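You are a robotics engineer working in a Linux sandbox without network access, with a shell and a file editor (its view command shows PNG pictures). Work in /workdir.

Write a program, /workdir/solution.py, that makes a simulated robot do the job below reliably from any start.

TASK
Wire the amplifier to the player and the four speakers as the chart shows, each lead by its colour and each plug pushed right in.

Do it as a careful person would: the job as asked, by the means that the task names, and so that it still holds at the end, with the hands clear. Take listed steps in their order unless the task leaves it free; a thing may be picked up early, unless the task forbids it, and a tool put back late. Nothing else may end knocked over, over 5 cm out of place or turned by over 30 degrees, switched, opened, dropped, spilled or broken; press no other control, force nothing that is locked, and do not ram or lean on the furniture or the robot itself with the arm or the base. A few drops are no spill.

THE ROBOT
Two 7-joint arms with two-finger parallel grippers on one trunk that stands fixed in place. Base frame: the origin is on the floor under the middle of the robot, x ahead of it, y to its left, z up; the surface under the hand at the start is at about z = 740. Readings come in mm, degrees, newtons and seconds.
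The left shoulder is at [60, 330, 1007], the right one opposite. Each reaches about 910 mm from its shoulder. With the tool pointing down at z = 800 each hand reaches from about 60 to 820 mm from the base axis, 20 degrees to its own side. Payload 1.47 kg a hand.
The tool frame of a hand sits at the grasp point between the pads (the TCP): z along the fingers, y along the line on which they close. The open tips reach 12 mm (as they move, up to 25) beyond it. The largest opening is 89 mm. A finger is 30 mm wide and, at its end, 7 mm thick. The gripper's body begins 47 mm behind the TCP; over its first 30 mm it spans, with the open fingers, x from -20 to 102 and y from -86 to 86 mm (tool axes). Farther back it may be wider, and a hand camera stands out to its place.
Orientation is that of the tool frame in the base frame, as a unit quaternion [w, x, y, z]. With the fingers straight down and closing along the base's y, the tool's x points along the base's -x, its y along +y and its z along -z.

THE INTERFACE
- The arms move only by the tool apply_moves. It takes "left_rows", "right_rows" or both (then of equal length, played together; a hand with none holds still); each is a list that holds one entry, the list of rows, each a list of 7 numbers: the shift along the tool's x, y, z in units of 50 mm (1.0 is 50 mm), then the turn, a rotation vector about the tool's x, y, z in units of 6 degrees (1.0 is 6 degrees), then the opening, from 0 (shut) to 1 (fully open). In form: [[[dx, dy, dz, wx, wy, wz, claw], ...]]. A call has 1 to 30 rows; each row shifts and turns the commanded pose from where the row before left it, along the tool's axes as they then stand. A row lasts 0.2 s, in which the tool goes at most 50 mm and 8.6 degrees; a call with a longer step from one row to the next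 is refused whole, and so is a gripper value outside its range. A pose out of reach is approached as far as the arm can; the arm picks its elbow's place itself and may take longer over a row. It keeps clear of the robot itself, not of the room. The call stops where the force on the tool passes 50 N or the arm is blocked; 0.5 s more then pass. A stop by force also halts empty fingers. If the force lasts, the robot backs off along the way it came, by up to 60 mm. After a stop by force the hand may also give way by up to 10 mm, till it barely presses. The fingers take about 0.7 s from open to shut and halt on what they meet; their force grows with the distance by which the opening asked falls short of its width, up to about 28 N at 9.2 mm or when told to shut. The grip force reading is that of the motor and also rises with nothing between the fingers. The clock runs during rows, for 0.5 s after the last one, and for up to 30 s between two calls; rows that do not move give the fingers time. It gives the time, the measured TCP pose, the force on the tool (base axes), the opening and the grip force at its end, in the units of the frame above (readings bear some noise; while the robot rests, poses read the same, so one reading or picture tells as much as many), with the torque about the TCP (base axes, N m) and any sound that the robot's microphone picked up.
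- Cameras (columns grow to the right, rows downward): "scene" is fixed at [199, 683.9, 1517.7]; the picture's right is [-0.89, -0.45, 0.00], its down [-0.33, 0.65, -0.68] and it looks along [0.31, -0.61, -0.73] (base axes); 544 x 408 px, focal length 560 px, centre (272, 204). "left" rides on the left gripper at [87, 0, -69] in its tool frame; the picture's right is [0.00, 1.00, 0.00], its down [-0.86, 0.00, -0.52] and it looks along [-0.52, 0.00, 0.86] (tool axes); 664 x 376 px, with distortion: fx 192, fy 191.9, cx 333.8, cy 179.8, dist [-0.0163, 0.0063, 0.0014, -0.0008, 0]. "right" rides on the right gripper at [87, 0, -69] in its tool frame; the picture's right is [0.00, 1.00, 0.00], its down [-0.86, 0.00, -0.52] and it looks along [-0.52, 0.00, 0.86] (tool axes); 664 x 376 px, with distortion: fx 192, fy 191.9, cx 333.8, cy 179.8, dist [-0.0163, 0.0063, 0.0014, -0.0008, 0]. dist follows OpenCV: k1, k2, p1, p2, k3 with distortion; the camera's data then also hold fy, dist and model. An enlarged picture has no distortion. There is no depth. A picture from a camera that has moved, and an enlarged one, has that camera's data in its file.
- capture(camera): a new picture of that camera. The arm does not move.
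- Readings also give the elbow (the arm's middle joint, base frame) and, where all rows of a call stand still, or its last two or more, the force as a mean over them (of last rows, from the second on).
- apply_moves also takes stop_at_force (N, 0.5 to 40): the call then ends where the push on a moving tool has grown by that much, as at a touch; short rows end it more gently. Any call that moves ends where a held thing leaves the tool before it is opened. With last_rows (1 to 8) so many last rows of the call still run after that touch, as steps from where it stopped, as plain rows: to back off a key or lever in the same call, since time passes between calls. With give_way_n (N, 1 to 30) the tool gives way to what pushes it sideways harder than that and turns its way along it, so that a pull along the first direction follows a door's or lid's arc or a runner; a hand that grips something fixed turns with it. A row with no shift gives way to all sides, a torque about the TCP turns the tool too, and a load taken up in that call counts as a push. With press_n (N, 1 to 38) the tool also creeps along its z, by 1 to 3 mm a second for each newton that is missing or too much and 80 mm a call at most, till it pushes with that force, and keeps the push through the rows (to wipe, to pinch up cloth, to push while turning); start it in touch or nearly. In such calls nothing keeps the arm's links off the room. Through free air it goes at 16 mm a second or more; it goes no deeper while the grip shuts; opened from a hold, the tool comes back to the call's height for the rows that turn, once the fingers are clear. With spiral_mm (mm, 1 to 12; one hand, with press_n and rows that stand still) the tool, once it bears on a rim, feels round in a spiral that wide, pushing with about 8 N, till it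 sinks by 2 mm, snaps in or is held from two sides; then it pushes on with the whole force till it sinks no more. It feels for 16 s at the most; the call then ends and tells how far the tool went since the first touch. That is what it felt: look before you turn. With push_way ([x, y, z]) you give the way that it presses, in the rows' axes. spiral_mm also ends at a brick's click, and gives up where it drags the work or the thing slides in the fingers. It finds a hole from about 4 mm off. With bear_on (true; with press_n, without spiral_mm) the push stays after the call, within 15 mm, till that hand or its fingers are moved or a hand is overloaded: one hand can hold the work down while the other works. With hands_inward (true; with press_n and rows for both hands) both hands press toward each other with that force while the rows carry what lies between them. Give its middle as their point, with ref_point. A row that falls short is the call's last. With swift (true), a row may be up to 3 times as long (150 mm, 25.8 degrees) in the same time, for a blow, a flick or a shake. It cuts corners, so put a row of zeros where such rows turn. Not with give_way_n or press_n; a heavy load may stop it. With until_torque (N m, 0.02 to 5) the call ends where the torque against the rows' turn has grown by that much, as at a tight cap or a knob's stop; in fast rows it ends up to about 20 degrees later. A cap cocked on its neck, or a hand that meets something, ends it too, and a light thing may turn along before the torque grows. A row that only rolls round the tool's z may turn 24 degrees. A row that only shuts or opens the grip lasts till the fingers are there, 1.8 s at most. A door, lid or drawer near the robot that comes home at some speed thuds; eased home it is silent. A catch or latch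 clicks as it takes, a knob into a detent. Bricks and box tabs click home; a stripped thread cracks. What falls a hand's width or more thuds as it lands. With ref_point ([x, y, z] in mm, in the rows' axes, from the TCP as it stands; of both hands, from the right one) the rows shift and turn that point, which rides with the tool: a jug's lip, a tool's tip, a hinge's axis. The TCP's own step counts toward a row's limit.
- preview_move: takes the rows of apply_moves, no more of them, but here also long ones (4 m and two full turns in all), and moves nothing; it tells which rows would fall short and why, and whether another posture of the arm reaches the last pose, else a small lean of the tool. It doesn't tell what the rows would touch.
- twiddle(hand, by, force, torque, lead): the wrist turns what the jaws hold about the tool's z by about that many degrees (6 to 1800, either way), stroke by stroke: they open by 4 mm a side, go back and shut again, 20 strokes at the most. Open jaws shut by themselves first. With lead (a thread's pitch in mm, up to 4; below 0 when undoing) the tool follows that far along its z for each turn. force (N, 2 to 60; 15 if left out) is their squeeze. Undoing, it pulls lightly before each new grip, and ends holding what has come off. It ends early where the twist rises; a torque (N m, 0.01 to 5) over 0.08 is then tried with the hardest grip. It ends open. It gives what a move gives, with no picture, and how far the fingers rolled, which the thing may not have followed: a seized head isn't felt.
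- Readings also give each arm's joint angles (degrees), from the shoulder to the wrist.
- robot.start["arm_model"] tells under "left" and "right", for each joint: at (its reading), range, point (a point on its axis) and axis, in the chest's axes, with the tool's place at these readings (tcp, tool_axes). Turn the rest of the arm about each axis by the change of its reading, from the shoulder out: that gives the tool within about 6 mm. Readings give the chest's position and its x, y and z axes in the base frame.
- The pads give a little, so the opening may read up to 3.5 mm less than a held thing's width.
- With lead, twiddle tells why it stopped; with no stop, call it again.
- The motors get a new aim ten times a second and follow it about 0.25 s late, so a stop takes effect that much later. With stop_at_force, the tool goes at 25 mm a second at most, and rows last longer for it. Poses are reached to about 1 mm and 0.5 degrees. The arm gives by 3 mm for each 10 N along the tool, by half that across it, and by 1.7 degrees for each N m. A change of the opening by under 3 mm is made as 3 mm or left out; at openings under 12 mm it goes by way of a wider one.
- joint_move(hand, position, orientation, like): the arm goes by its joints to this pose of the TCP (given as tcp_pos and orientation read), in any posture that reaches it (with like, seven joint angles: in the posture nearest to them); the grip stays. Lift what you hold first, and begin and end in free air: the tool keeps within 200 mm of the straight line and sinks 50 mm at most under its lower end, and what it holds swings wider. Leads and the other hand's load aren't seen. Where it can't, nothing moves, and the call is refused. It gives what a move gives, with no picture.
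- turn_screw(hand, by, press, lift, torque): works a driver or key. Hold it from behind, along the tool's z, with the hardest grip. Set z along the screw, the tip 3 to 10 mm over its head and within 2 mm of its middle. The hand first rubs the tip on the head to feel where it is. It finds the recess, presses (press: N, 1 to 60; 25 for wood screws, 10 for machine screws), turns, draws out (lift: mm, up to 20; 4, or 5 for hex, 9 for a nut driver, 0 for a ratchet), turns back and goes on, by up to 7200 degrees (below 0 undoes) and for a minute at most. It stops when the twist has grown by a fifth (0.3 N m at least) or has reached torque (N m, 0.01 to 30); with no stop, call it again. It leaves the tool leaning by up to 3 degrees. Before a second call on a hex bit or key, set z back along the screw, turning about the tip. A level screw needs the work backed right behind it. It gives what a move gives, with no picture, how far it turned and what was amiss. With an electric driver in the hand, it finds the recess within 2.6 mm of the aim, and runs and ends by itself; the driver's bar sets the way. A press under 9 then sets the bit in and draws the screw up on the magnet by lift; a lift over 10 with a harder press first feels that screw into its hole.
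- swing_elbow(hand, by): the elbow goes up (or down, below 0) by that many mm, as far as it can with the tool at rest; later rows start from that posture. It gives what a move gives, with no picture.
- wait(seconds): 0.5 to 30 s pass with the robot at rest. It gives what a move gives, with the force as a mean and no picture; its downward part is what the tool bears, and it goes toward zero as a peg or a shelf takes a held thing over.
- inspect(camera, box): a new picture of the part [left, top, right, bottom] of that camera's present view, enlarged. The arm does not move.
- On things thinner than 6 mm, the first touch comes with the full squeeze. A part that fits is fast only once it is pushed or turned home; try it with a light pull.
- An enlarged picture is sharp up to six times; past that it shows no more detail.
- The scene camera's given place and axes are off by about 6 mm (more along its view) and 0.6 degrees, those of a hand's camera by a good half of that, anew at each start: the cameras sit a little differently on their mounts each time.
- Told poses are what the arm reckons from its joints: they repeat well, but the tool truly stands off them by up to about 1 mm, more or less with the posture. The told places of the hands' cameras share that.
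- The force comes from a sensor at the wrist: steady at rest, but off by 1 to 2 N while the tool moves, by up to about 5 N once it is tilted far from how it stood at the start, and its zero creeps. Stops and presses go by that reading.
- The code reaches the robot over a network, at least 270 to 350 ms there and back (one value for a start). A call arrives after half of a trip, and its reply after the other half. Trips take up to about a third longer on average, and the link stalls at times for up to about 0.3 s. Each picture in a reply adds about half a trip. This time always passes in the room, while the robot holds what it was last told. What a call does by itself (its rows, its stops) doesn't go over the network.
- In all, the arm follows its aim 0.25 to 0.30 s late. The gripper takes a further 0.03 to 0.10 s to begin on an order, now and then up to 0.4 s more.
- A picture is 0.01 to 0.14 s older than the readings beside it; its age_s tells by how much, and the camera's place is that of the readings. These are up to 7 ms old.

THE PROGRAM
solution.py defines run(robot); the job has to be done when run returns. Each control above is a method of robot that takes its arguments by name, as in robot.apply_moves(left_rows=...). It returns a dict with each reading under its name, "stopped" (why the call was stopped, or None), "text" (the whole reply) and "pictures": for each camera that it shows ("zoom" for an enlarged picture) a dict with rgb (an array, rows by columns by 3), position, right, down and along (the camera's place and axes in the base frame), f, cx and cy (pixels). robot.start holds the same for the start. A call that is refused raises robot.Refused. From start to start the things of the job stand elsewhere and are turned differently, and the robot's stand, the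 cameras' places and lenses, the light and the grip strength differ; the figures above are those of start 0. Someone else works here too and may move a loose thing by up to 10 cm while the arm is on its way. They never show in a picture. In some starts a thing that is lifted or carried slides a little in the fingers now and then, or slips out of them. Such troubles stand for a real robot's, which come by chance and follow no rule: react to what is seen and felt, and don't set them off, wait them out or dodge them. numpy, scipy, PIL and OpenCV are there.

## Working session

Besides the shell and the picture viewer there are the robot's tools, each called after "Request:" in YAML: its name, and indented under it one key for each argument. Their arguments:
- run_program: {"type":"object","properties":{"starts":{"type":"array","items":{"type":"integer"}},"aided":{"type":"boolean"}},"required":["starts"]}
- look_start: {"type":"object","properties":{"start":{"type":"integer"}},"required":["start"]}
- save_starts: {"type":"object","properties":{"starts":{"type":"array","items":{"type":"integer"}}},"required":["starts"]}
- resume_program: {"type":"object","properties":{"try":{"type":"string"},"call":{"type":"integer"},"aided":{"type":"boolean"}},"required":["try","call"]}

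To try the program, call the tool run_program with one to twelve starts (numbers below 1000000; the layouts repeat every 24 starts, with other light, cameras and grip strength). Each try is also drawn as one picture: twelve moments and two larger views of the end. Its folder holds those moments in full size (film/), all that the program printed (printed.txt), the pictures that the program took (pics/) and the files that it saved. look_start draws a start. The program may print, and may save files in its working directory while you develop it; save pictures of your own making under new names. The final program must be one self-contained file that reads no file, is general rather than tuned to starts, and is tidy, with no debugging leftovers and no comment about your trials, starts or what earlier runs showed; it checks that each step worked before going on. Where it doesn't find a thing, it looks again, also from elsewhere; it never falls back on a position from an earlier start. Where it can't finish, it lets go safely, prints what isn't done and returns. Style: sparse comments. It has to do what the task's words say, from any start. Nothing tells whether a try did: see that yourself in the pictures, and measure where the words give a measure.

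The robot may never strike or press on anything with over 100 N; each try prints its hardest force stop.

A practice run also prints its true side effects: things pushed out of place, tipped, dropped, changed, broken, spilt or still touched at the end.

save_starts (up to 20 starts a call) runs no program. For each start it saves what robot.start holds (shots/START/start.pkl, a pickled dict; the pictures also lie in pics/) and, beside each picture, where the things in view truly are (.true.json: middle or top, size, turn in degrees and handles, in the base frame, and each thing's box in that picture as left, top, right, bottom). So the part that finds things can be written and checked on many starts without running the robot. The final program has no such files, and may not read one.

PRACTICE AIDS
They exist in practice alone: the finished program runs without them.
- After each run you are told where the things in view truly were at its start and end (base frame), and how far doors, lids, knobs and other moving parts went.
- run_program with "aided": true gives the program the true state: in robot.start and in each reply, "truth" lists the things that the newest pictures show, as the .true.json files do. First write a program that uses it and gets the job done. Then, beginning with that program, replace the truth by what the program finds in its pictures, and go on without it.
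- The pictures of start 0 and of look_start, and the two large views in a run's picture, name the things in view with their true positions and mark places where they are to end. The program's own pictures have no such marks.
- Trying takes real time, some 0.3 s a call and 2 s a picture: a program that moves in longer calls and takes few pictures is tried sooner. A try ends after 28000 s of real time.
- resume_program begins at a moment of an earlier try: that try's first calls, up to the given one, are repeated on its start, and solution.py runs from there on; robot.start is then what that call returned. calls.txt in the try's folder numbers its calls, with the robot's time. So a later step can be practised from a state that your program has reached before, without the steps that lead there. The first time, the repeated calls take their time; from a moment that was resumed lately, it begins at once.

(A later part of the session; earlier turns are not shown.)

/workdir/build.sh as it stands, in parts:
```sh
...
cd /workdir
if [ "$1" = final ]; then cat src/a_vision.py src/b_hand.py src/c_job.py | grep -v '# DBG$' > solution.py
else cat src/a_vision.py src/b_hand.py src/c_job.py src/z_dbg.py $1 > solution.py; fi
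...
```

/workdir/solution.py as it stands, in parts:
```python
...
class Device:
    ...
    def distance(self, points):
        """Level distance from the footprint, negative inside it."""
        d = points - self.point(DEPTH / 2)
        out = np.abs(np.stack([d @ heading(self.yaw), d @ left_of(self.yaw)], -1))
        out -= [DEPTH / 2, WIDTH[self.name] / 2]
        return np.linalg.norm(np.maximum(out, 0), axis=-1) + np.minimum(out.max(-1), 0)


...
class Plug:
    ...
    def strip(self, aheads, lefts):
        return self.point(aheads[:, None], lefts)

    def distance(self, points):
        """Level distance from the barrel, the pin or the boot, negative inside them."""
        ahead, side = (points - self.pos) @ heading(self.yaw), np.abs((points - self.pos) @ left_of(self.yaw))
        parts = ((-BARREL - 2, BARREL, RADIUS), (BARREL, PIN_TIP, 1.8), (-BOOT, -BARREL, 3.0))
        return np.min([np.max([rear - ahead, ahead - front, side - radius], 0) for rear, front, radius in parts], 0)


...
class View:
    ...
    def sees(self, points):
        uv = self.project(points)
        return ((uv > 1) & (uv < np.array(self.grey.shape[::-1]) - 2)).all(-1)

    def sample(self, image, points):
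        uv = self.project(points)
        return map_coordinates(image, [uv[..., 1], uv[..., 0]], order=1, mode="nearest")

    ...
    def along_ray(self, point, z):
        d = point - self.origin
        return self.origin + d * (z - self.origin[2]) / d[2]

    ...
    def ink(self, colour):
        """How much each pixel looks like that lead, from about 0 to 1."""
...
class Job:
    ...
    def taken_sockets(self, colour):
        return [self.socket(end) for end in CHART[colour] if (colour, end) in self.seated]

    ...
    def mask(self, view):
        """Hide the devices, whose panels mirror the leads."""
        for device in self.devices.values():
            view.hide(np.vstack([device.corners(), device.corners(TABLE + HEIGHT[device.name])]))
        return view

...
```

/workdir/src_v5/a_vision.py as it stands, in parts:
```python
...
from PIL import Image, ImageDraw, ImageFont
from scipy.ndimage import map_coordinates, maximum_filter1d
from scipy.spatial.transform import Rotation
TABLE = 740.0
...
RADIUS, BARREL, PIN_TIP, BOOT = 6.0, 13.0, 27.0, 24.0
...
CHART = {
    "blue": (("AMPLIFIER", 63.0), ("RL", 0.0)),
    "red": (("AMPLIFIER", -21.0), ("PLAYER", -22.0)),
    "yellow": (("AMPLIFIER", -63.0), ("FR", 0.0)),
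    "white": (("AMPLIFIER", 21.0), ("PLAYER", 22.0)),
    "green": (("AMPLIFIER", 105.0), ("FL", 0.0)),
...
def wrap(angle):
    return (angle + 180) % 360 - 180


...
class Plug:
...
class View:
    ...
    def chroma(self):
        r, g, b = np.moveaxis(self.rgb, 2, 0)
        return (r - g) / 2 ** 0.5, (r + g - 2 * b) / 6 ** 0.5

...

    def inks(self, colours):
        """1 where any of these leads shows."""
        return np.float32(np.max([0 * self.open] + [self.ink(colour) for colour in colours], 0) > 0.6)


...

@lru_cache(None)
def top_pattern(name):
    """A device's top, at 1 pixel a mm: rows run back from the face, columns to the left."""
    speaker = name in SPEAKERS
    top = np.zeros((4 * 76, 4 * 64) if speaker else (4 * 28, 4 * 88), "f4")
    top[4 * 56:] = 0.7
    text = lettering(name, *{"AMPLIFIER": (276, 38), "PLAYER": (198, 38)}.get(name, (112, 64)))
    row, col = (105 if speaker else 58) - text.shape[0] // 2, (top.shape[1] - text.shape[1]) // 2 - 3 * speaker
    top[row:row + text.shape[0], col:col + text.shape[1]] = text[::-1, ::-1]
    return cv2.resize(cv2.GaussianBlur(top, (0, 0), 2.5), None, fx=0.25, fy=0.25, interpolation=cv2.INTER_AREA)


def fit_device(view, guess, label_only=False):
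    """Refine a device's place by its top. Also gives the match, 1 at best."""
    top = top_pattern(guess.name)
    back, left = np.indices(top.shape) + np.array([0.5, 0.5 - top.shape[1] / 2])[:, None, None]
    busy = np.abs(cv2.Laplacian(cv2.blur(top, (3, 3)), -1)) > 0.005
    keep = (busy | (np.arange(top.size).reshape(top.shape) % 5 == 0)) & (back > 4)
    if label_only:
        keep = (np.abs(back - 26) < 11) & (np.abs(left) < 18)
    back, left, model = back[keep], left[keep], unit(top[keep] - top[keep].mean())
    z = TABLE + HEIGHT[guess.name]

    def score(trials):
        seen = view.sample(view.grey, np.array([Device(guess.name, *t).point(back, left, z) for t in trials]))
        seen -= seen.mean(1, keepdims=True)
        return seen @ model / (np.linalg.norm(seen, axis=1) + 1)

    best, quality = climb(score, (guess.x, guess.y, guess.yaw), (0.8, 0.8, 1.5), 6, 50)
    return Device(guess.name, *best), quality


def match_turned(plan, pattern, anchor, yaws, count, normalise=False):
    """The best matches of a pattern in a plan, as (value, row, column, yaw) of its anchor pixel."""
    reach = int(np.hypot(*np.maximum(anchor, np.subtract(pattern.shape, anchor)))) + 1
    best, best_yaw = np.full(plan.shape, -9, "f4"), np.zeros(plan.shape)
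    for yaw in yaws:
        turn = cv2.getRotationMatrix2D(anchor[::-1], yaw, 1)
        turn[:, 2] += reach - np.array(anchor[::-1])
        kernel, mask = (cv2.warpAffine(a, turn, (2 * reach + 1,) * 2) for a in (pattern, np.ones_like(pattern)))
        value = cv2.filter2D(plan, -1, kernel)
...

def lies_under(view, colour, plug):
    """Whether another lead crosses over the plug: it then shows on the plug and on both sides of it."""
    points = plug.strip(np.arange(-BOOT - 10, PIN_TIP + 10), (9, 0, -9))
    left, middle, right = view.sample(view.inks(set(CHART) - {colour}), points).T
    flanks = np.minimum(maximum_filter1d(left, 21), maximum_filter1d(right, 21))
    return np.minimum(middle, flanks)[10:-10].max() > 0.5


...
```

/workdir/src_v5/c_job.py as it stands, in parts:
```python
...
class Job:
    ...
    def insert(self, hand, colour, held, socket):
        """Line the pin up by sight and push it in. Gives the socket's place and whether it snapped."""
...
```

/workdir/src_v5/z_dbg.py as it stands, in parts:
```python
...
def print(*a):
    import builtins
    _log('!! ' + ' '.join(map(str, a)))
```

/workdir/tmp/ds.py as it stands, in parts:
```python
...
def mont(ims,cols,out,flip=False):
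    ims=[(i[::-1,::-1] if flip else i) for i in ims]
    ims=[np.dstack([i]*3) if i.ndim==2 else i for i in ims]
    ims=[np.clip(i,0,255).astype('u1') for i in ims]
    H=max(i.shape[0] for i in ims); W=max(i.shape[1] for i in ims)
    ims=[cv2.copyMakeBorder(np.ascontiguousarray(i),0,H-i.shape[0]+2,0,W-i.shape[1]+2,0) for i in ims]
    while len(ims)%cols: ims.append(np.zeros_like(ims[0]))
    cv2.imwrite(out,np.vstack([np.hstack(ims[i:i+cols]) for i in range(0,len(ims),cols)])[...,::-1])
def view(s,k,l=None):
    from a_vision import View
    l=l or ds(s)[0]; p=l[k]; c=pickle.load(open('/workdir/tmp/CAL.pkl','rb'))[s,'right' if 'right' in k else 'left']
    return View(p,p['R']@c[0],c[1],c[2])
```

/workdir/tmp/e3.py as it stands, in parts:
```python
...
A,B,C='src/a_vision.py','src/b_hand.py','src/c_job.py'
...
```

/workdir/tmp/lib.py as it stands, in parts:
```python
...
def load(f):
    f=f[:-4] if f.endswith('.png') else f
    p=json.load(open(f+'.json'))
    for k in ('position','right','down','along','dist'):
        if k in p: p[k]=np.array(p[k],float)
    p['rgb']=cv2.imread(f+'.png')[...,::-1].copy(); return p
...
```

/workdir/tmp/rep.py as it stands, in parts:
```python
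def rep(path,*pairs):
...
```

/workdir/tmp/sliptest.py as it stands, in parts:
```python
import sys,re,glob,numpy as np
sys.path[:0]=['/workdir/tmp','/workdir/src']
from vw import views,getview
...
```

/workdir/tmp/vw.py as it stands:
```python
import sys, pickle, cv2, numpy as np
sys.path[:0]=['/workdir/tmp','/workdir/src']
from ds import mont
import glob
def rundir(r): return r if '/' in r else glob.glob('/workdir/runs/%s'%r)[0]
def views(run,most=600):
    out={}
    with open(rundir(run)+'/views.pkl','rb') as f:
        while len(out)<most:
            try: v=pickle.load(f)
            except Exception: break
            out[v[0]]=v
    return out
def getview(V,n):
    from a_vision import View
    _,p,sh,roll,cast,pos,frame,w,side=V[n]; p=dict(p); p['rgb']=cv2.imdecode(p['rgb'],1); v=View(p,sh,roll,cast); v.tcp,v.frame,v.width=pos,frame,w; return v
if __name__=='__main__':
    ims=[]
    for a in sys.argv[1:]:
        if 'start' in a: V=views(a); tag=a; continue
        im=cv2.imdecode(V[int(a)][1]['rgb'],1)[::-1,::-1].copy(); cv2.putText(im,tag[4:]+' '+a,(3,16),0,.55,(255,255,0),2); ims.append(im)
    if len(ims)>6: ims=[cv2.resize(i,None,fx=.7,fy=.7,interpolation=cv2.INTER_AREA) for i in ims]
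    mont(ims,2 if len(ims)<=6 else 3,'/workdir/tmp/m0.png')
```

View /workdir/tmp/m0.png

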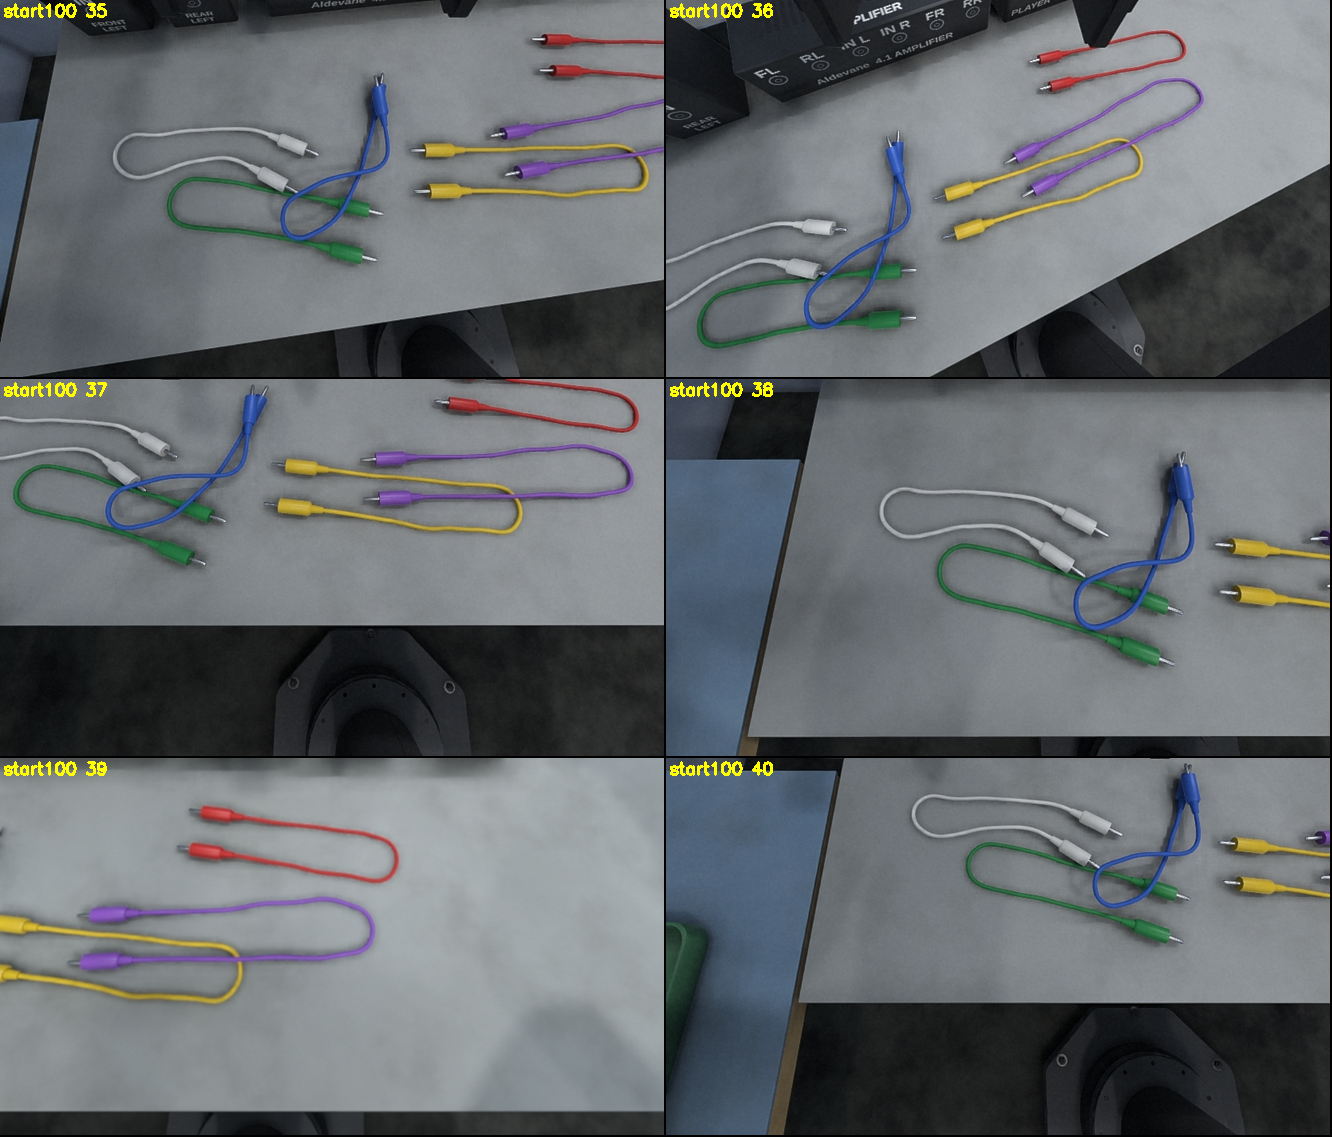

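```bash
cd /workdir && cat tmp/tugtest.py | head -60; cat tmp/ds.py | head -30; ls runs | grep -E '^0(19|20|24|26)' | wc -l; du -sh runs; df -h /workdir | tail -1
```

```text
import sys; sys.path[:0]=['tmp','src']
from gtest import *
from ds import mont
def state(run,n):
    V=vw.views(run)
    def gv(n):
        _,p,sh,roll,cast,pos,frame,w,side=V[n]; p=dict(p); p['rgb']=cv2.imdecode(p['rgb'],1); return g['View'](p,sh,roll,cast)
    class R: start=pickle.load(open('shots/%d/start.pkl'%(int(run.split('start')[1])%24),'rb')); Refused=KeyError
    job=g['Job'](R); D=g['Device']
    L=open('runs/%s/log.txt'%run).read().split('\n')
    for i,l in enumerate(L):
        w=l.split()
        if len(w)>1 and w[1]=='survey':
            for m in re.finditer(r'([A-Z]+)\(([^)]*)\)',l): x,y,a,q=eval(m.group(2)); job.devices[m.group(1)]=D(m.group(1),x,y,a)
        if len(w)>1 and w[1]=='pushed': job.backed_at[w[2]]=float(w[3]); job.devices[w[2]].x=float(w[3]); job.devices[w[2]].yaw=0
        if len(w)>1 and w[1]=='locate' and w[3]!='None': job.devices[w[2]]=D(w[2],*eval(w[3]))
        if len(w)>1 and w[1]=='RESULT' and w[4]=='True' and w[5]!='None':
            a,b=w[3][1:-1].split(','); job.seated.add((w[2],(a,float(b))))
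        if l=='    view %d'%n: break
    return job,gv,L[i+1].split()[2]
def searches(run):
    L=open('runs/%s/log.txt'%run).read().split('\n')
    return [int(L[i-1].split()[1]) for i,l in enumerate(L) if ' search ' in l and L[i-1].startswith('    view')]
def draw(run,n,blind=False):
    job,gv,c=state(run,n); view=job.mask(gv(n))
    plugs=job.loose_plugs(view,c,np.arange(200,job.line),np.arange(view.origin[1]-300,view.origin[1]+300))[:len(job.open_ends(c))]
    plug=None if blind or not plugs else job.pair_up(c,plugs)[0]
    start=plug or g['Plug'](job.taken_sockets(c)[0]-(23,0,0),0)
    t0=time.time()
    path=g['follow_cable'](view,c,view.along_ray(start.point(-24),742),start.yaw+180); path=path if plug else path[::-1]
    st,length=job.free_stretch(c,path,view); spot=job.pull_target(c,path[0],length,view)
    print(run,n,c,len(path)*5,length,'%.1fs'%(time.time()-t0))
    im=np.uint8(np.clip(view.rgb,0,255)).copy(); P=lambda p:tuple(int(v) for v in view.project(p))
    for p in path: cv2.circle(im,P(p),1,(0,255,255),-1)
    cv2.line(im,P(st.point(0,14)),P(st.point(0,-14)),(255,0,255),2); cv2.arrowedLine(im,P(st.pos),P(spot),(255,128,0),2)
    e=spot-length*g['unit'](spot-path[0]); cv2.circle(im,P(e),6,(255,128,0),1)
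    im=im[::-1,::-1,::-1].copy()[...,::-1].copy(); cv2.putText(im,run[4:]+' %d'%n,(3,16),0,.55,(255,255,0),2)
    return im
if __name__=='__main__':
    ims=[]
    for a in sys.argv[1:]:
        if 'start' in a: run=a; continue
        ims.append(draw(run,int(a.rstrip('b')),a.endswith('b')))
    mont(ims,2,'/workdir/tmp/m0.png')
import pickle, cv2, numpy as np
def ds(s): return pickle.load(open(f'/workdir/runs/011_start{s}/log.pkl','rb'))
def mont(ims,cols,out,flip=False):
    ims=[(i[::-1,::-1] if flip else i) for i in ims]
    ims=[np.dstack([i]*3) if i.ndim==2 else i for i in ims]
    ims=[np.clip(i,0,255).astype('u1') for i in ims]
    H=max(i.shape[0] for i in ims); W=max(i.shape[1] for i in ims)
    ims=[cv2.copyMakeBorder(np.ascontiguousarray(i),0,H-i.shape[0]+2,0,W-i.shape[1]+2,0) for i in ims]
    while len(ims)%cols: ims.append(np.zeros_like(ims[0]))
    cv2.imwrite(out,np.vstack([np.hstack(ims[i:i+cols]) for i in range(0,len(ims),cols)])[...,::-1])
def view(s,k,l=None):
    from a_vision import View
    l=l or ds(s)[0]; p=l[k]; c=pickle.load(open('/workdir/tmp/CAL.pkl','rb'))[s,'right' if 'right' in k else 'left']
    return View(p,p['R']@c[0],c[1],c[2])
40
7.2G	runs
/dev/vda        252G  8.6G   73G  11% /
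```

```bash
cd /workdir && cat tmp/gtest.py | head -20; cat > tmp/mkset.py <<'EOF'
import sys; sys.path[:0]=['tmp','src']
from gtest import *
import glob, os
def walk(run):
    V=vw.views(run,700)
    class R: start=pickle.load(open('shots/%d/start.pkl'%(int(run.split('start')[1])%24),'rb')); Refused=KeyError
    job=g['Job'](R); D=g['Device']
    L=open('runs/%s/log.txt'%run).read().split('\n')
    for i,l in enumerate(L):
        w=l.split()
        if len(w)>1 and w[1]=='survey':
            for m in re.finditer(r'([A-Z]+)\(([^)]*)\)',l): x,y,a,q=eval(m.group(2)); job.devices[m.group(1)]=D(m.group(1),x,y,a)
        if len(w)>1 and w[1]=='pushed': job.backed_at[w[2]]=float(w[3]); job.devices[w[2]].x=float(w[3]); job.devices[w[2]].yaw=0
        if len(w)>1 and w[1]=='locate' and w[3]!='None': job.devices[w[2]]=D(w[2],*eval(w[3]))
        if len(w)>1 and w[1]=='RESULT' and w[5]!='None':
            a,b=w[3][1:-1].split(','); job.seated.add((w[2],(a,float(b))))
        if l.startswith('    view') and int(w[1]) in V:
            yield job,V,int(w[1]),L,i
if __name__=='__main__':
    S=[];M=[]
    for d in sorted(glob.glob('runs/02[046]_*')):
        run=os.path.basename(d)
        for job,V,n,L,i in walk(run):
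            st=dict(run=run,n=n,devices={k:vars(v).copy() for k,v in job.devices.items()},backed=dict(job.backed_at),seated=set(job.seated))
            nx=L[i+1].split()
            if len(nx)>2 and nx[1]=='search': S.append(dict(st,colour=nx[2],v=V[n]))
            if len(nx)>2 and nx[1]=='measure':
                out=[l for l in L[i+2:i+16] if ' held ' in l or 'Setback' in l or ' stretch ' in l][:1]
                M.append(dict(st,colour=nx[2],v=[V[n-1],V[n]],line=L[i+1],out=out))
    pickle.dump((S,M),open('tmp/SET.pkl','wb')); print(len(S),len(M))
EOF
python tmp/mkset.py; ls -la tmp/SET.pkl
```

```text
import sys,pickle,time,re,numpy as np
sys.path[:0]=['tmp','src']
import os; os.chdir('/workdir')
src=open('solution.py').read(); g={}; exec(src,g)
g['_log']=lambda s: sys.stdout.write(s[:200]+'\n')
import vw,cv2
def setup(run,n):
    V=vw.views(run)
    def gv(n):
        _,p,sh,roll,cast,pos,frame,w,side=V[n]; p=dict(p); p['rgb']=cv2.imdecode(p['rgb'],1); return g['View'](p,sh,roll,cast)
    class R: start=pickle.load(open('shots/%d/start.pkl'%(int(run.split('start')[1])%24),'rb')); Refused=KeyError
    job=g['Job'](R); D=g['Device']
    L=open('runs/%s/log.txt'%run).read().split('\n')
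    for i,l in enumerate(L):
        w=l.split()
        if len(w)>1 and w[1]=='survey':
            for m in re.finditer(r'([A-Z]+)\(([^)]*)\)',l): x,y,a,q=eval(m.group(2)); job.devices[m.group(1)]=D(m.group(1),x,y,a)
        if len(w)>1 and w[1]=='pushed': job.backed_at[w[2]]=float(w[3]); job.devices[w[2]].x=float(w[3]); job.devices[w[2]].yaw=0
        if len(w)>1 and w[1]=='locate' and w[3]!='None': job.devices[w[2]]=D(w[2],*eval(w[3]))
        if l=='    view %d'%n: break
1016 688
-rw-r--r-- 1 agent agent 765718542 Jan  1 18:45 tmp/SET.pkl
```

```bash
cd /workdir && cat > tmp/dset.py <<'EOF'
import sys,pickle,time,re,os,numpy as np,cv2
sys.path[:0]=['/workdir/tmp','/workdir/src']; os.chdir('/workdir')
cv2.setNumThreads(1)
from ds import mont
def load(path='solution.py'):
    g={}; exec(open(path).read(),g); g['_log']=lambda s:None; return g
_start=pickle.load(open('shots/0/start.pkl','rb'))
def mkjob(g,s):
    class R: start=_start; Refused=KeyError
    job=g['Job'](R); job.devices={k:g['Device'](**v) for k,v in s['devices'].items()}; job.backed_at=dict(s['backed']); job.seated=set(s['seated']); return job
def mkview(g,v):
    _,p,sh,roll,cast,pos,frame,w,side=v; p=dict(p); p['rgb']=cv2.imdecode(p['rgb'],1); return g['View'](p,sh,roll,cast)
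def crop(g,view,p,text=''):
    pts=p.strip(np.arange(38,-50,-1.0),np.arange(22,-23,-1.0))
    im=np.dstack([view.sample(view.rgb[...,k],pts) for k in range(3)]); im=np.uint8(np.clip(im*150/np.percentile(view.grey,75),0,255)).copy()
    im=cv2.resize(im,None,fx=1.3,fy=1.3); cv2.putText(im,text,(0,9),0,.33,(255,255,0),1); return im
EOF
cat > tmp/split.py <<'EOF'
import pickle,os
S,M=pickle.load(open('tmp/SET.pkl','rb'))
def slim(v):
    p={k:v[1][k] for k in ('rgb','position','right','down','along','f','cx','cy')}
    return (v[0],p)+tuple(v[2:])
os.makedirs('tmp/set',exist_ok=True)
for i,s in enumerate(S): s['v']=slim(s['v']); pickle.dump(s,open('tmp/set/s%d.pkl'%i,'wb'))
for i,s in enumerate(M): s['v']=[slim(v) for v in s['v']]; pickle.dump(s,open('tmp/set/m%d.pkl'%i,'wb'))
EOF
python tmp/split.py; rm tmp/SET.pkl; cp solution.py tmp/sol_v5.py
cat > tmp/cand.py <<'EOF'
from dset import *
from multiprocessing import Pool
g=load('tmp/sol_v5.py')
def work(i):
    s=pickle.load(open('tmp/set/s%d.pkl'%i,'rb')); job=mkjob(g,s); view=job.mask(mkview(g,s['v'])); c=s['colour']
    y=view.origin[1]; xs,ys=np.arange(190,job.line),np.arange(y-300,y+300)
    plan=view.plan(view.ink(c),xs,ys,746.)*(0.86 if c=='white' else 1); out=[]
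    for value,row,col,yaw in g['match_turned'](plan,g['plug_pattern'](),(40,15),range(0,360,10),6):
        p=g['Plug'](np.array([xs[row],ys[col],746.]),g['wrap'](yaw),0.,value)
        if value<0.6 or any(g['Plug'](o[2],o[3]).distance(p.pos)<=3 for o in out): continue
        if any(np.linalg.norm(p.pos-view.along_ray(k-(13,0,0),746))<22 for k in job.taken_sockets(c)): continue
        if not view.sees(p.pos): continue
        out.append((i,c,p.pos,p.yaw,value,crop(g,view,p)))
    return out
if __name__=='__main__':
    with Pool(2) as P: C=sum(P.map(work,range(1016)),[])
    pickle.dump(C,open('tmp/C.pkl','wb')); print(len(C), np.histogram([c[4] for c in C],np.arange(.6,1.35,.05)))
EOF
time python tmp/cand.py
```

```text
3356 (array([ 54, 226, 391, 433, 576, 271, 178, 126,  90,  54,  72, 182, 588,
        59,  45]), array([0.6 , 0.65, 0.7 , 0.75, 0.8 , 0.85, 0.9 , 0.95, 1.  , 1.05, 1.1 ,
       1.15, 1.2 , 1.25, 1.3 , 1.35]))
real	3m24.096s
user	6m10.372s
sys	0m4.018s
```

```bash
cd /workdir && cat > tmp/show.py <<'EOF'
from dset import *
def show(items,out='tmp/m0.png',cols=22):
    ims=[]
    for im,t in items:
        im=im.copy()
        for k,tt in enumerate(t.split('\n')): cv2.putText(im,tt,(0,9+101*k),0,.33,(255,255,0),1)
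        ims.append(im)
    mont(ims,cols,out)
if __name__=='__main__':
    C=pickle.load(open('tmp/C.pkl','rb')); lo,hi,step=float(sys.argv[1]),float(sys.argv[2]),int(sys.argv[3])
    idx=sorted([k for k,c in enumerate(C) if lo<=c[4]<hi],key=lambda k:-C[k][4])[::step]
    show([(C[k][5],'%.2f\n%d'%(C[k][4],k)) for k in idx[:198]])
EOF
python tmp/show.py 0.93 1.15 2
```

```text
(no output)
```

View /workdir/tmp/m0.png

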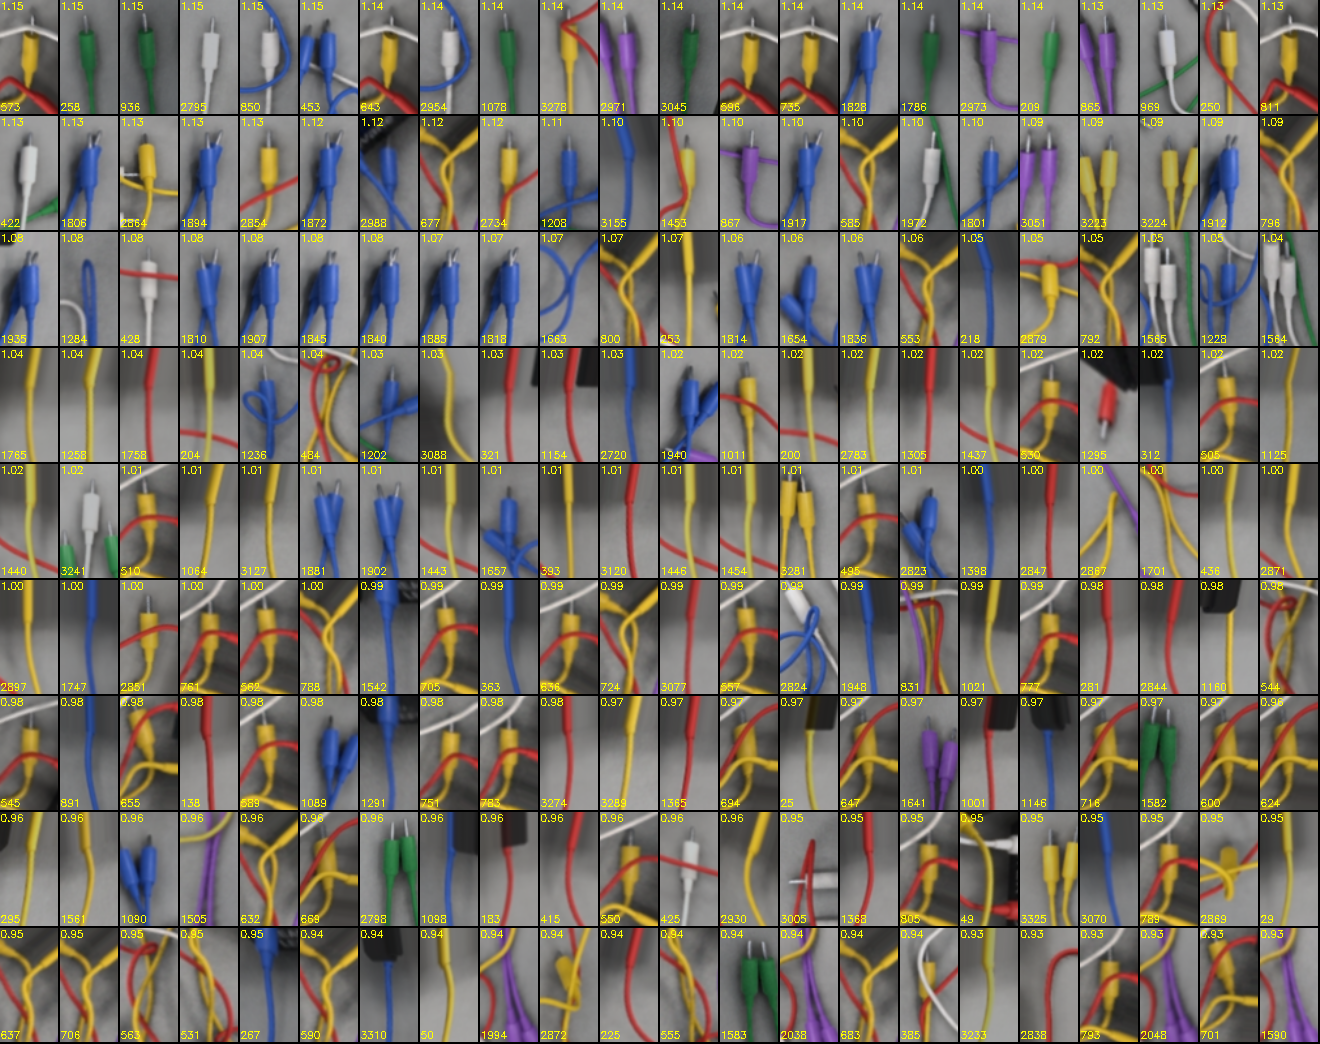

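```bash
cd /workdir && cat > tmp/feat.py <<'EOF'
from dset import *
from multiprocessing import Pool
from collections import defaultdict
from scipy.ndimage import maximum_filter
g=load('tmp/sol_v5.py')
C=pickle.load(open('tmp/C.pkl','rb'))
by=defaultdict(list)
for k,c in enumerate(C): by[c[0]].append(k)
def work(i):
    s=pickle.load(open('tmp/set/s%d.pkl'%i,'rb')); job=mkjob(g,s); view=job.mask(mkview(g,s['v'])); c=s['colour']
    a,b=view.chroma(); h=np.radians(g['HUES'].get(c,0))
    raw=(view.grey/view.background-1) if c=='white' else (a*np.cos(h)+b*np.sin(h))/view.background
    L=[raw,view.ink(c),view.inks(set(g['CHART'])-{c}),view.grey/view.background,np.hypot(a,b)/view.background,view.open]
    out=[]
    for k in by[i]:
        p=g['Plug'](C[k][2],C[k][3]); pts=p.strip(np.arange(-56,57.),np.arange(-26,27.))
        out.append((k,np.float16([view.sample(im,pts) for im in L]+[view.sees(pts)])))
    return out
if __name__=='__main__':
    with Pool(2) as P: R=dict(sum(P.map(work,list(by)),[]))
    np.save('tmp/PATCH.npy',np.array([R[k] for k in range(len(C))]))
EOF
time python tmp/feat.py
cat > tmp/f2.py <<'EOF'
from show import *
from scipy.ndimage import map_coordinates, maximum_filter
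C=pickle.load(open('tmp/C.pkl','rb')); P=np.load('tmp/PATCH.npy')
T=np.mgrid[-6:6.1:1.5,-3:3.1:1,-8:8.1:4].reshape(3,-1).T
def pts(al,sd):
    al,sd=np.broadcast_arrays(np.array(al,float)[:,None],np.array(sd,float)[None]); t=np.radians(T[:,2])[:,None,None]
    return [56+T[:,0,None,None]+al*np.cos(t)-sd*np.sin(t),26+T[:,1,None,None]+al*np.sin(t)+sd*np.cos(t)]
B=pts(np.arange(-9,10,2),(-4.2,0,4.2)); SH=pts((17,19,21),(-4,0,4)); PIN=pts(np.arange(18,26,2),(-4.5,-1,0,1,4.5)); N=pts((-20,-23,-26),(-6,0,6)); FL=pts(np.arange(-9,10,3),(-8.5,8.5))
def feats(k):
    raw,ink,foreign,grey,sat,op,sees=np.float32(P[k]); ok=op*sees
    own=raw*np.clip(ink*3,0,1); own=np.clip(own/np.maximum(maximum_filter(own,9),0.15)*2.5-0.75,0,1)*ok
    S=lambda im,p: map_coordinates(im,p,order=1,mode='nearest')
    b=np.maximum(S(own,B),0.6*S(foreign,B)); fill=b.min(2).mean(1); share=S(own,B).mean((1,2))
    sh=np.maximum(S(own,SH),1-S(ok,SH)).max(2).mean(1)
    pg=S(grey,PIN); pin=(np.clip(np.abs(pg[...,1:4]-pg[...,[0,4]].mean(2,keepdims=True)).max(2)/0.15,0,1)*(1-S(ink,PIN)[...,2].clip(0,1))).mean(1)
    n=S(own,N); neck=np.maximum(n[...,1],0.6*S(foreign,N)[...,1]).mean(1); nf=n[...,[0,2]].mean((1,2))
    fl=S(own,FL).mean(1); 
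    F=np.c_[fill,share,sh,pin,neck,nf,fl.min(1),fl.max(1)]
    sc=F@W
    j=sc.argmax(); return np.r_[sc[j],F[j],T[j]]
W=np.array([1,0,-0.5,0.15,0.25,-0.25,-0.4,-0.15])
if __name__=='__main__':
    F=np.array([feats(k) for k in range(len(C))]); np.save('tmp/F.npy',F)
    print(np.histogram(F[:,0],np.arange(0,1.5,.1)))
EOF
time python tmp/f2.py
```

```text
(array([100,  46, 590, 754, 237,  78,  52,  50,  67,  64,  44,  93, 138,
       784]), array([0. , 0.1, 0.2, 0.3, 0.4, 0.5, 0.6, 0.7, 0.8, 0.9, 1. , 1.1, 1.2,
       1.3, 1.4]))
real	0m34.285s
user	0m59.136s
sys	0m3.463s

real	0m8.398s
user	0m8.254s
sys	0m0.138s
```

```bash
cd /workdir && cat > tmp/s2.py <<'EOF'
from show import *
C=pickle.load(open('tmp/C.pkl','rb')); F=np.load('tmp/F.npy'); lo,hi,step=float(sys.argv[1]),float(sys.argv[2]),int(sys.argv[3])
idx=sorted([k for k in range(len(C)) if lo<=F[k,0]<hi],key=lambda k:-F[k,0])[::step]; print(len(idx))
show([(C[k][5],'%.2f %.2f\n%d'%(F[k,0],C[k][4],k)) for k in idx[:198]])
EOF
python tmp/s2.py 0.5 1.12 2
```

```text
184
```

View /workdir/tmp/m0.png

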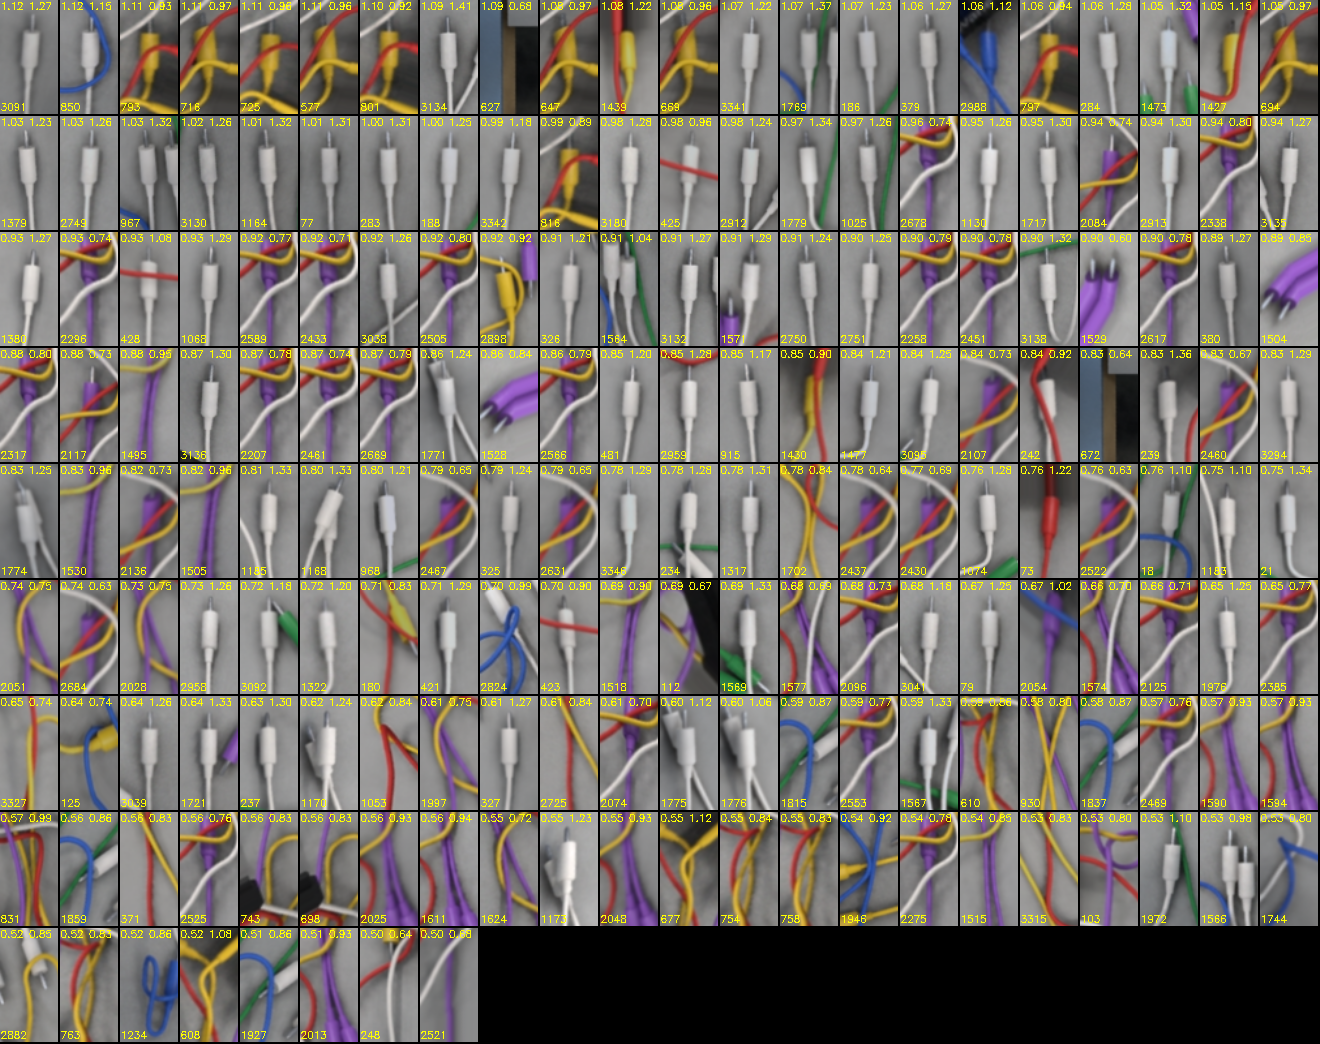

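```bash
cd /workdir && cat tmp/rep.py && cat > tmp/e1.py <<'EOF'
import sys; sys.path.insert(0,'tmp')
from rep import rep
rep('src/a_vision.py',
'from scipy.ndimage import map_coordinates, maximum_filter1d','from scipy.ndimage import map_coordinates, maximum_filter, maximum_filter1d',
'''    def inks(self, colours):''','''    def silhouette(self, colour):
        """A lead's ink, cut at half height so that blur does not fatten its cable."""
        ink = np.maximum(self.ink(colour), 0)
        if colour == "white":
            return ink
        size = np.hypot(*self.chroma()) / self.background * np.minimum(3 * ink, 1)
        peak = maximum_filter(size, int(9 * self.f / (self.origin[2] - TABLE)) | 1)
        return np.clip(2.5 * size / np.maximum(peak, 0.15) - 0.75, 0, 1)

    def inks(self, colours):''',
('@lru_cache(None)\ndef plug_pattern():','def lies_under('),
'''@lru_cache(None)
def plug_pattern():
    ahead, side = np.mgrid[-40:31, -15:16]
    side = np.abs(side)
    parts = ((1.0, (np.abs(ahead) <= 12) & (side >= 2) & (side <= 4)),
             (0.25, (ahead <= -16) & (ahead >= -32) & (side <= 1)),
             (-0.5, (np.abs(ahead) <= 12) & (side >= 8) & (side <= 10)),
             (-0.3, (ahead <= -19) & (ahead >= -30) & (side >= 6) & (side <= 8)),
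             (-0.6, (ahead >= 17) & (ahead <= 24) & (side <= 4)))
    return np.float32(sum(weight * part / part.sum() for weight, part in parts))


def plug_likeness(view, own, maybe, poses):
    """About 1 where a pose (x, y, yaw) shows a barrel with a pin before it and a thin cable behind."""
    middle = np.c_[poses[:, :2], np.full(len(poses), TABLE + RADIUS)][:, None, None]
    ahead, left = (way(poses[:, 2])[:, None, None] for way in (heading, left_of))

    def strip(image, aheads, lefts):
        points = middle + np.array(aheads)[:, None, None] * ahead + np.array(lefts)[:, None] * left
        return np.where(view.sees(points) & (view.sample(view.open, points) > 0.5), view.sample(image, points), np.nan)

    barrel = strip(maybe, range(-9, 10, 2), (-4.2, 0, 4.2)).min(2)
    flanks = strip(own, range(-9, 10, 3), (-8.5, 8.5)).mean(1)
    shoulder = strip(own, (17, 19, 21), (-4, 0, 4)).max(2)
    glint = strip(view.grey / view.background, range(18, 26, 2), (-4.5, -1, 0, 1, 4.5))
    pin = np.minimum(np.abs(glint[..., 1:4] - glint[..., ::4].mean(2, keepdims=True)).max(2) / 0.15, 1)
    pin *= 1 - strip(maybe, range(18, 26, 2), [0])[..., 0]
    neck = strip(maybe, (-20, -23, -26), [0])[..., 0] - strip(own, (-20, -23, -26), (-6, 6)).mean(2)
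    parts = ((0.7, barrel, 0), (-0.35, shoulder, 1), (0.15, pin, 0), (0.18, neck, 0), (-0.2, flanks, 0))
    return sum(weight * np.nan_to_num(part, nan=unseen).mean(1) for weight, part, unseen in parts)


def find_plugs(view, colour, xs, ys):
    """Things shaped like a plug of that colour, best first, placed as if they lay on the table."""
    z, own = TABLE + RADIUS, view.silhouette(colour)
    maybe = np.maximum(own, 0.6 * view.inks(set(CHART) - {colour}))
    nudges = np.mgrid[-4:5, -4:5, -8:9:4].reshape(3, -1).T
    found, plugs = [], []
    for value, row, col, yaw in match_turned(view.plan(own, xs, ys, z), plug_pattern(), (40, 15), range(0, 360, 10), 8):
        if value > 0.3:
            poses = nudges + (xs[row], ys[col], yaw)
            scores = plug_likeness(view, own, maybe, poses)
            x, y, yaw = poses[scores.argmax()]
            found.append(Plug(np.array([x, y, z]), wrap(yaw), 0.0, scores.max()))
    for plug in sorted(found, key=lambda p: -p.score):
        if plug.score > 0.3 and all(other.distance(plug.pos) > 2 for other in plugs):
            plugs.append(plug)
    return plugs


def lies_under(''')
EOF
python tmp/e1.py; ./build.sh; grep -n "def lies_under" src/a_vision.py
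```

```text
def rep(path,*pairs):
    s=open(path).read()
    for a,b in zip(pairs[::2],pairs[1::2]):
        if isinstance(a,tuple):
            i=s.index(a[0]); j=s.index(a[1],i) if a[1] else len(s); s=s[:i]+b+s[j:]
        else:
            assert s.count(a)==1,(s.count(a),a); s=s.replace(a,b)
    open(path,'w').write(s)
380:def lies_under(def lies_under(view, colour, plug):Traceback (most recent call last):
  File "<string>", line 1, in <module>
    import ast;ast.parse(open('solution.py').read())
               ~~~~~~~~~^^^^^^^^^^^^^^^^^^^^^^^^^^^^
    return compile(source, filename, mode, flags,
                   _feature_version=feature_version, optimize=optimize)
  File "<unknown>", line 380
    def lies_under(def lies_under(view, colour, plug):
                   ^^^
SyntaxError: invalid syntax
```

```bash
cd /workdir && sed -i 's/def lies_under(def lies_under(/def lies_under(/' src/a_vision.py && ./build.sh && cat > tmp/cand2.py <<'EOF'
from dset import *
from multiprocessing import Pool
g=load()
def work(i):
    s=pickle.load(open('tmp/set/s%d.pkl'%i,'rb')); job=mkjob(g,s); view=job.mask(mkview(g,s['v'])); c=s['colour']
    y=view.origin[1]; xs,ys=np.arange(190,job.line),np.arange(y-300,y+300); out=[]
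    for p in g['find_plugs'](view,c,xs,ys):
        if any(np.linalg.norm(p.pos-view.along_ray(k-(13,0,0),746))<22 for k in job.taken_sockets(c)): continue
        out.append((i,c,p.pos,p.yaw,p.score,crop(g,view,p),len(out)))
    return out
if __name__=='__main__':
    with Pool(2) as P: C=sum(P.map(work,range(1016)),[])
    pickle.dump(C,open('tmp/C2.pkl','wb')); print(len(C), np.histogram([c[4] for c in C],np.arange(.3,1.15,.05)))
EOF
time python tmp/cand2.py
cat > tmp/s3.py <<'EOF'
from show import *
C=pickle.load(open('tmp/C2.pkl','rb')); lo,hi,step=float(sys.argv[1]),float(sys.argv[2]),int(sys.argv[3])
idx=sorted([k for k,c in enumerate(C) if lo<=c[4]<hi and (len(sys.argv)<5 or c[1]==sys.argv[4])],key=lambda k:-C[k][4])[::step]; print(len(idx))
show([(C[k][5],'%.2f %s%d\n%d'%(C[k][4],C[k][1][0],C[k][6],C[k][0])) for k in idx[:198]])
EOF
```

```text
1510 solution.py
2082 (array([435, 118,  85,  32,  53,  44,  60,  36,  72,  53,  51,  96,  89,
       175, 683,   0]), array([0.3 , 0.35, 0.4 , 0.45, 0.5 , 0.55, 0.6 , 0.65, 0.7 , 0.75, 0.8 ,
       0.85, 0.9 , 0.95, 1.  , 1.05, 1.1 ]))
real	4m5.700s
user	7m37.005s
sys	0m10.717s
```

```bash
cd /workdir && python tmp/s3.py 0.45 0.86 2
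```

```text
207
```

View /workdir/tmp/m0.png

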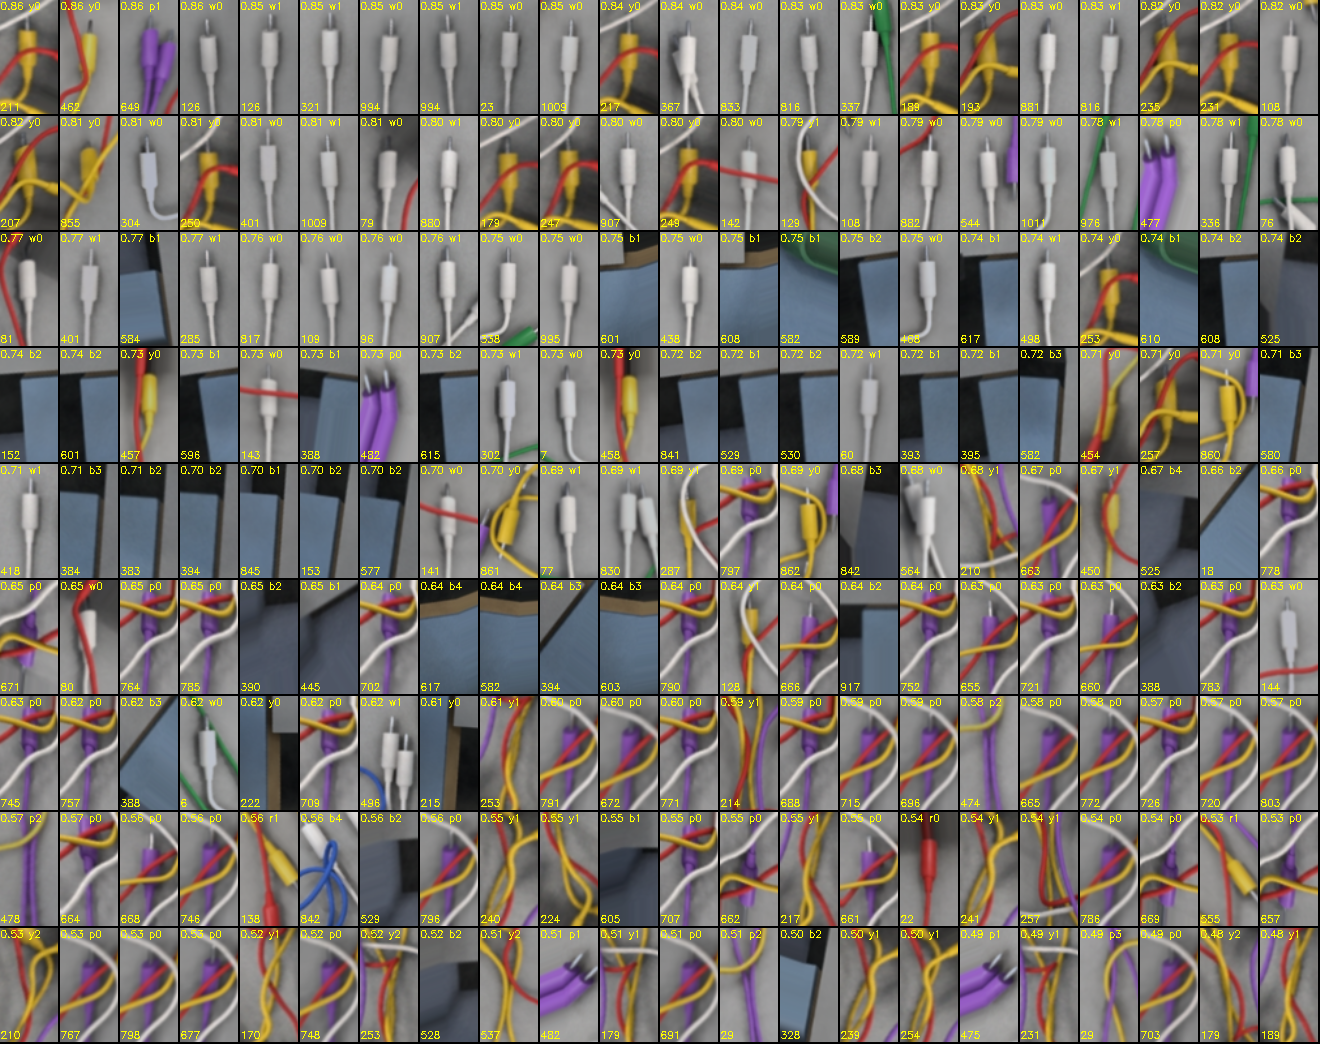

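```bash
cd /workdir && cat > tmp/q1.py <<'EOF'
from dset import *
from collections import defaultdict
g=load(); C=pickle.load(open('tmp/C2.pkl','rb'))
R=defaultdict(list)
rng=np.random.default_rng(0)
for k in rng.permutation(len(C)):
    i,c,pos,yaw,sc,_,rank=C[k]
    key=(c,'real' if sc>0.9 else 'off' if pos[1]>560 else None)
    if key[1] is None or len(R[key])>=25 or c=='white': continue
    s=pickle.load(open('tmp/set/s%d.pkl'%i,'rb')); view=mkview(g,s['v'])
    R[key].append(view.sample(np.hypot(*view.chroma())/view.background,g['Plug'](pos,yaw).strip(np.arange(-8,9.),(-2,0,2))).mean())
for k,v in R.items(): print(k,len(v),np.round(np.percentile(v,[0,20,50,80,100]),2) if v else '')
EOF
python tmp/q1.py
```

```text
('blue', 'real') 25 [0.54 0.57 0.59 0.63 0.69]
('yellow', 'real') 25 [0.57 0.65 0.72 0.76 0.85]
('purple', 'real') 25 [0.38 0.41 0.42 0.43 0.5 ]
('red', 'real') 25 [0.53 0.64 0.68 0.71 0.81]
('green', 'real') 25 [0.36 0.37 0.38 0.39 0.4 ]
('white', 'real') 0 
('blue', 'off') 10 [0.15 0.19 0.19 0.2  0.22]
```

```bash
cd /workdir && cat > tmp/e2.py <<'EOF'
import sys; sys.path.insert(0,'tmp')
from rep import rep
rep('src/a_vision.py',
'''            return ink
        size''','''            return np.minimum(2 * ink, 1)
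        size''',
'''        return np.clip(2.5 * size / np.maximum(peak, 0.15) - 0.75, 0, 1)
''','''        return np.clip(2.5 * size / (peak + 0.001) - 0.75, 0, 1) * np.clip((peak - 0.18) / 0.1, 0, 1)
''')
EOF
python tmp/e2.py; ./build.sh; time python tmp/cand2.py; python tmp/s3.py 0.42 0.9 2
```

```text
1510 solution.py
2057 (array([450, 116,  72,  48,  63,  61,  39,  27,  15,   8,  24,  73,  95,
       210, 756,   0]), array([0.3 , 0.35, 0.4 , 0.45, 0.5 , 0.55, 0.6 , 0.65, 0.7 , 0.75, 0.8 ,
       0.85, 0.9 , 0.95, 1.  , 1.05, 1.1 ]))
201
real	4m7.040s
user	7m33.732s
sys	0m9.618s
```

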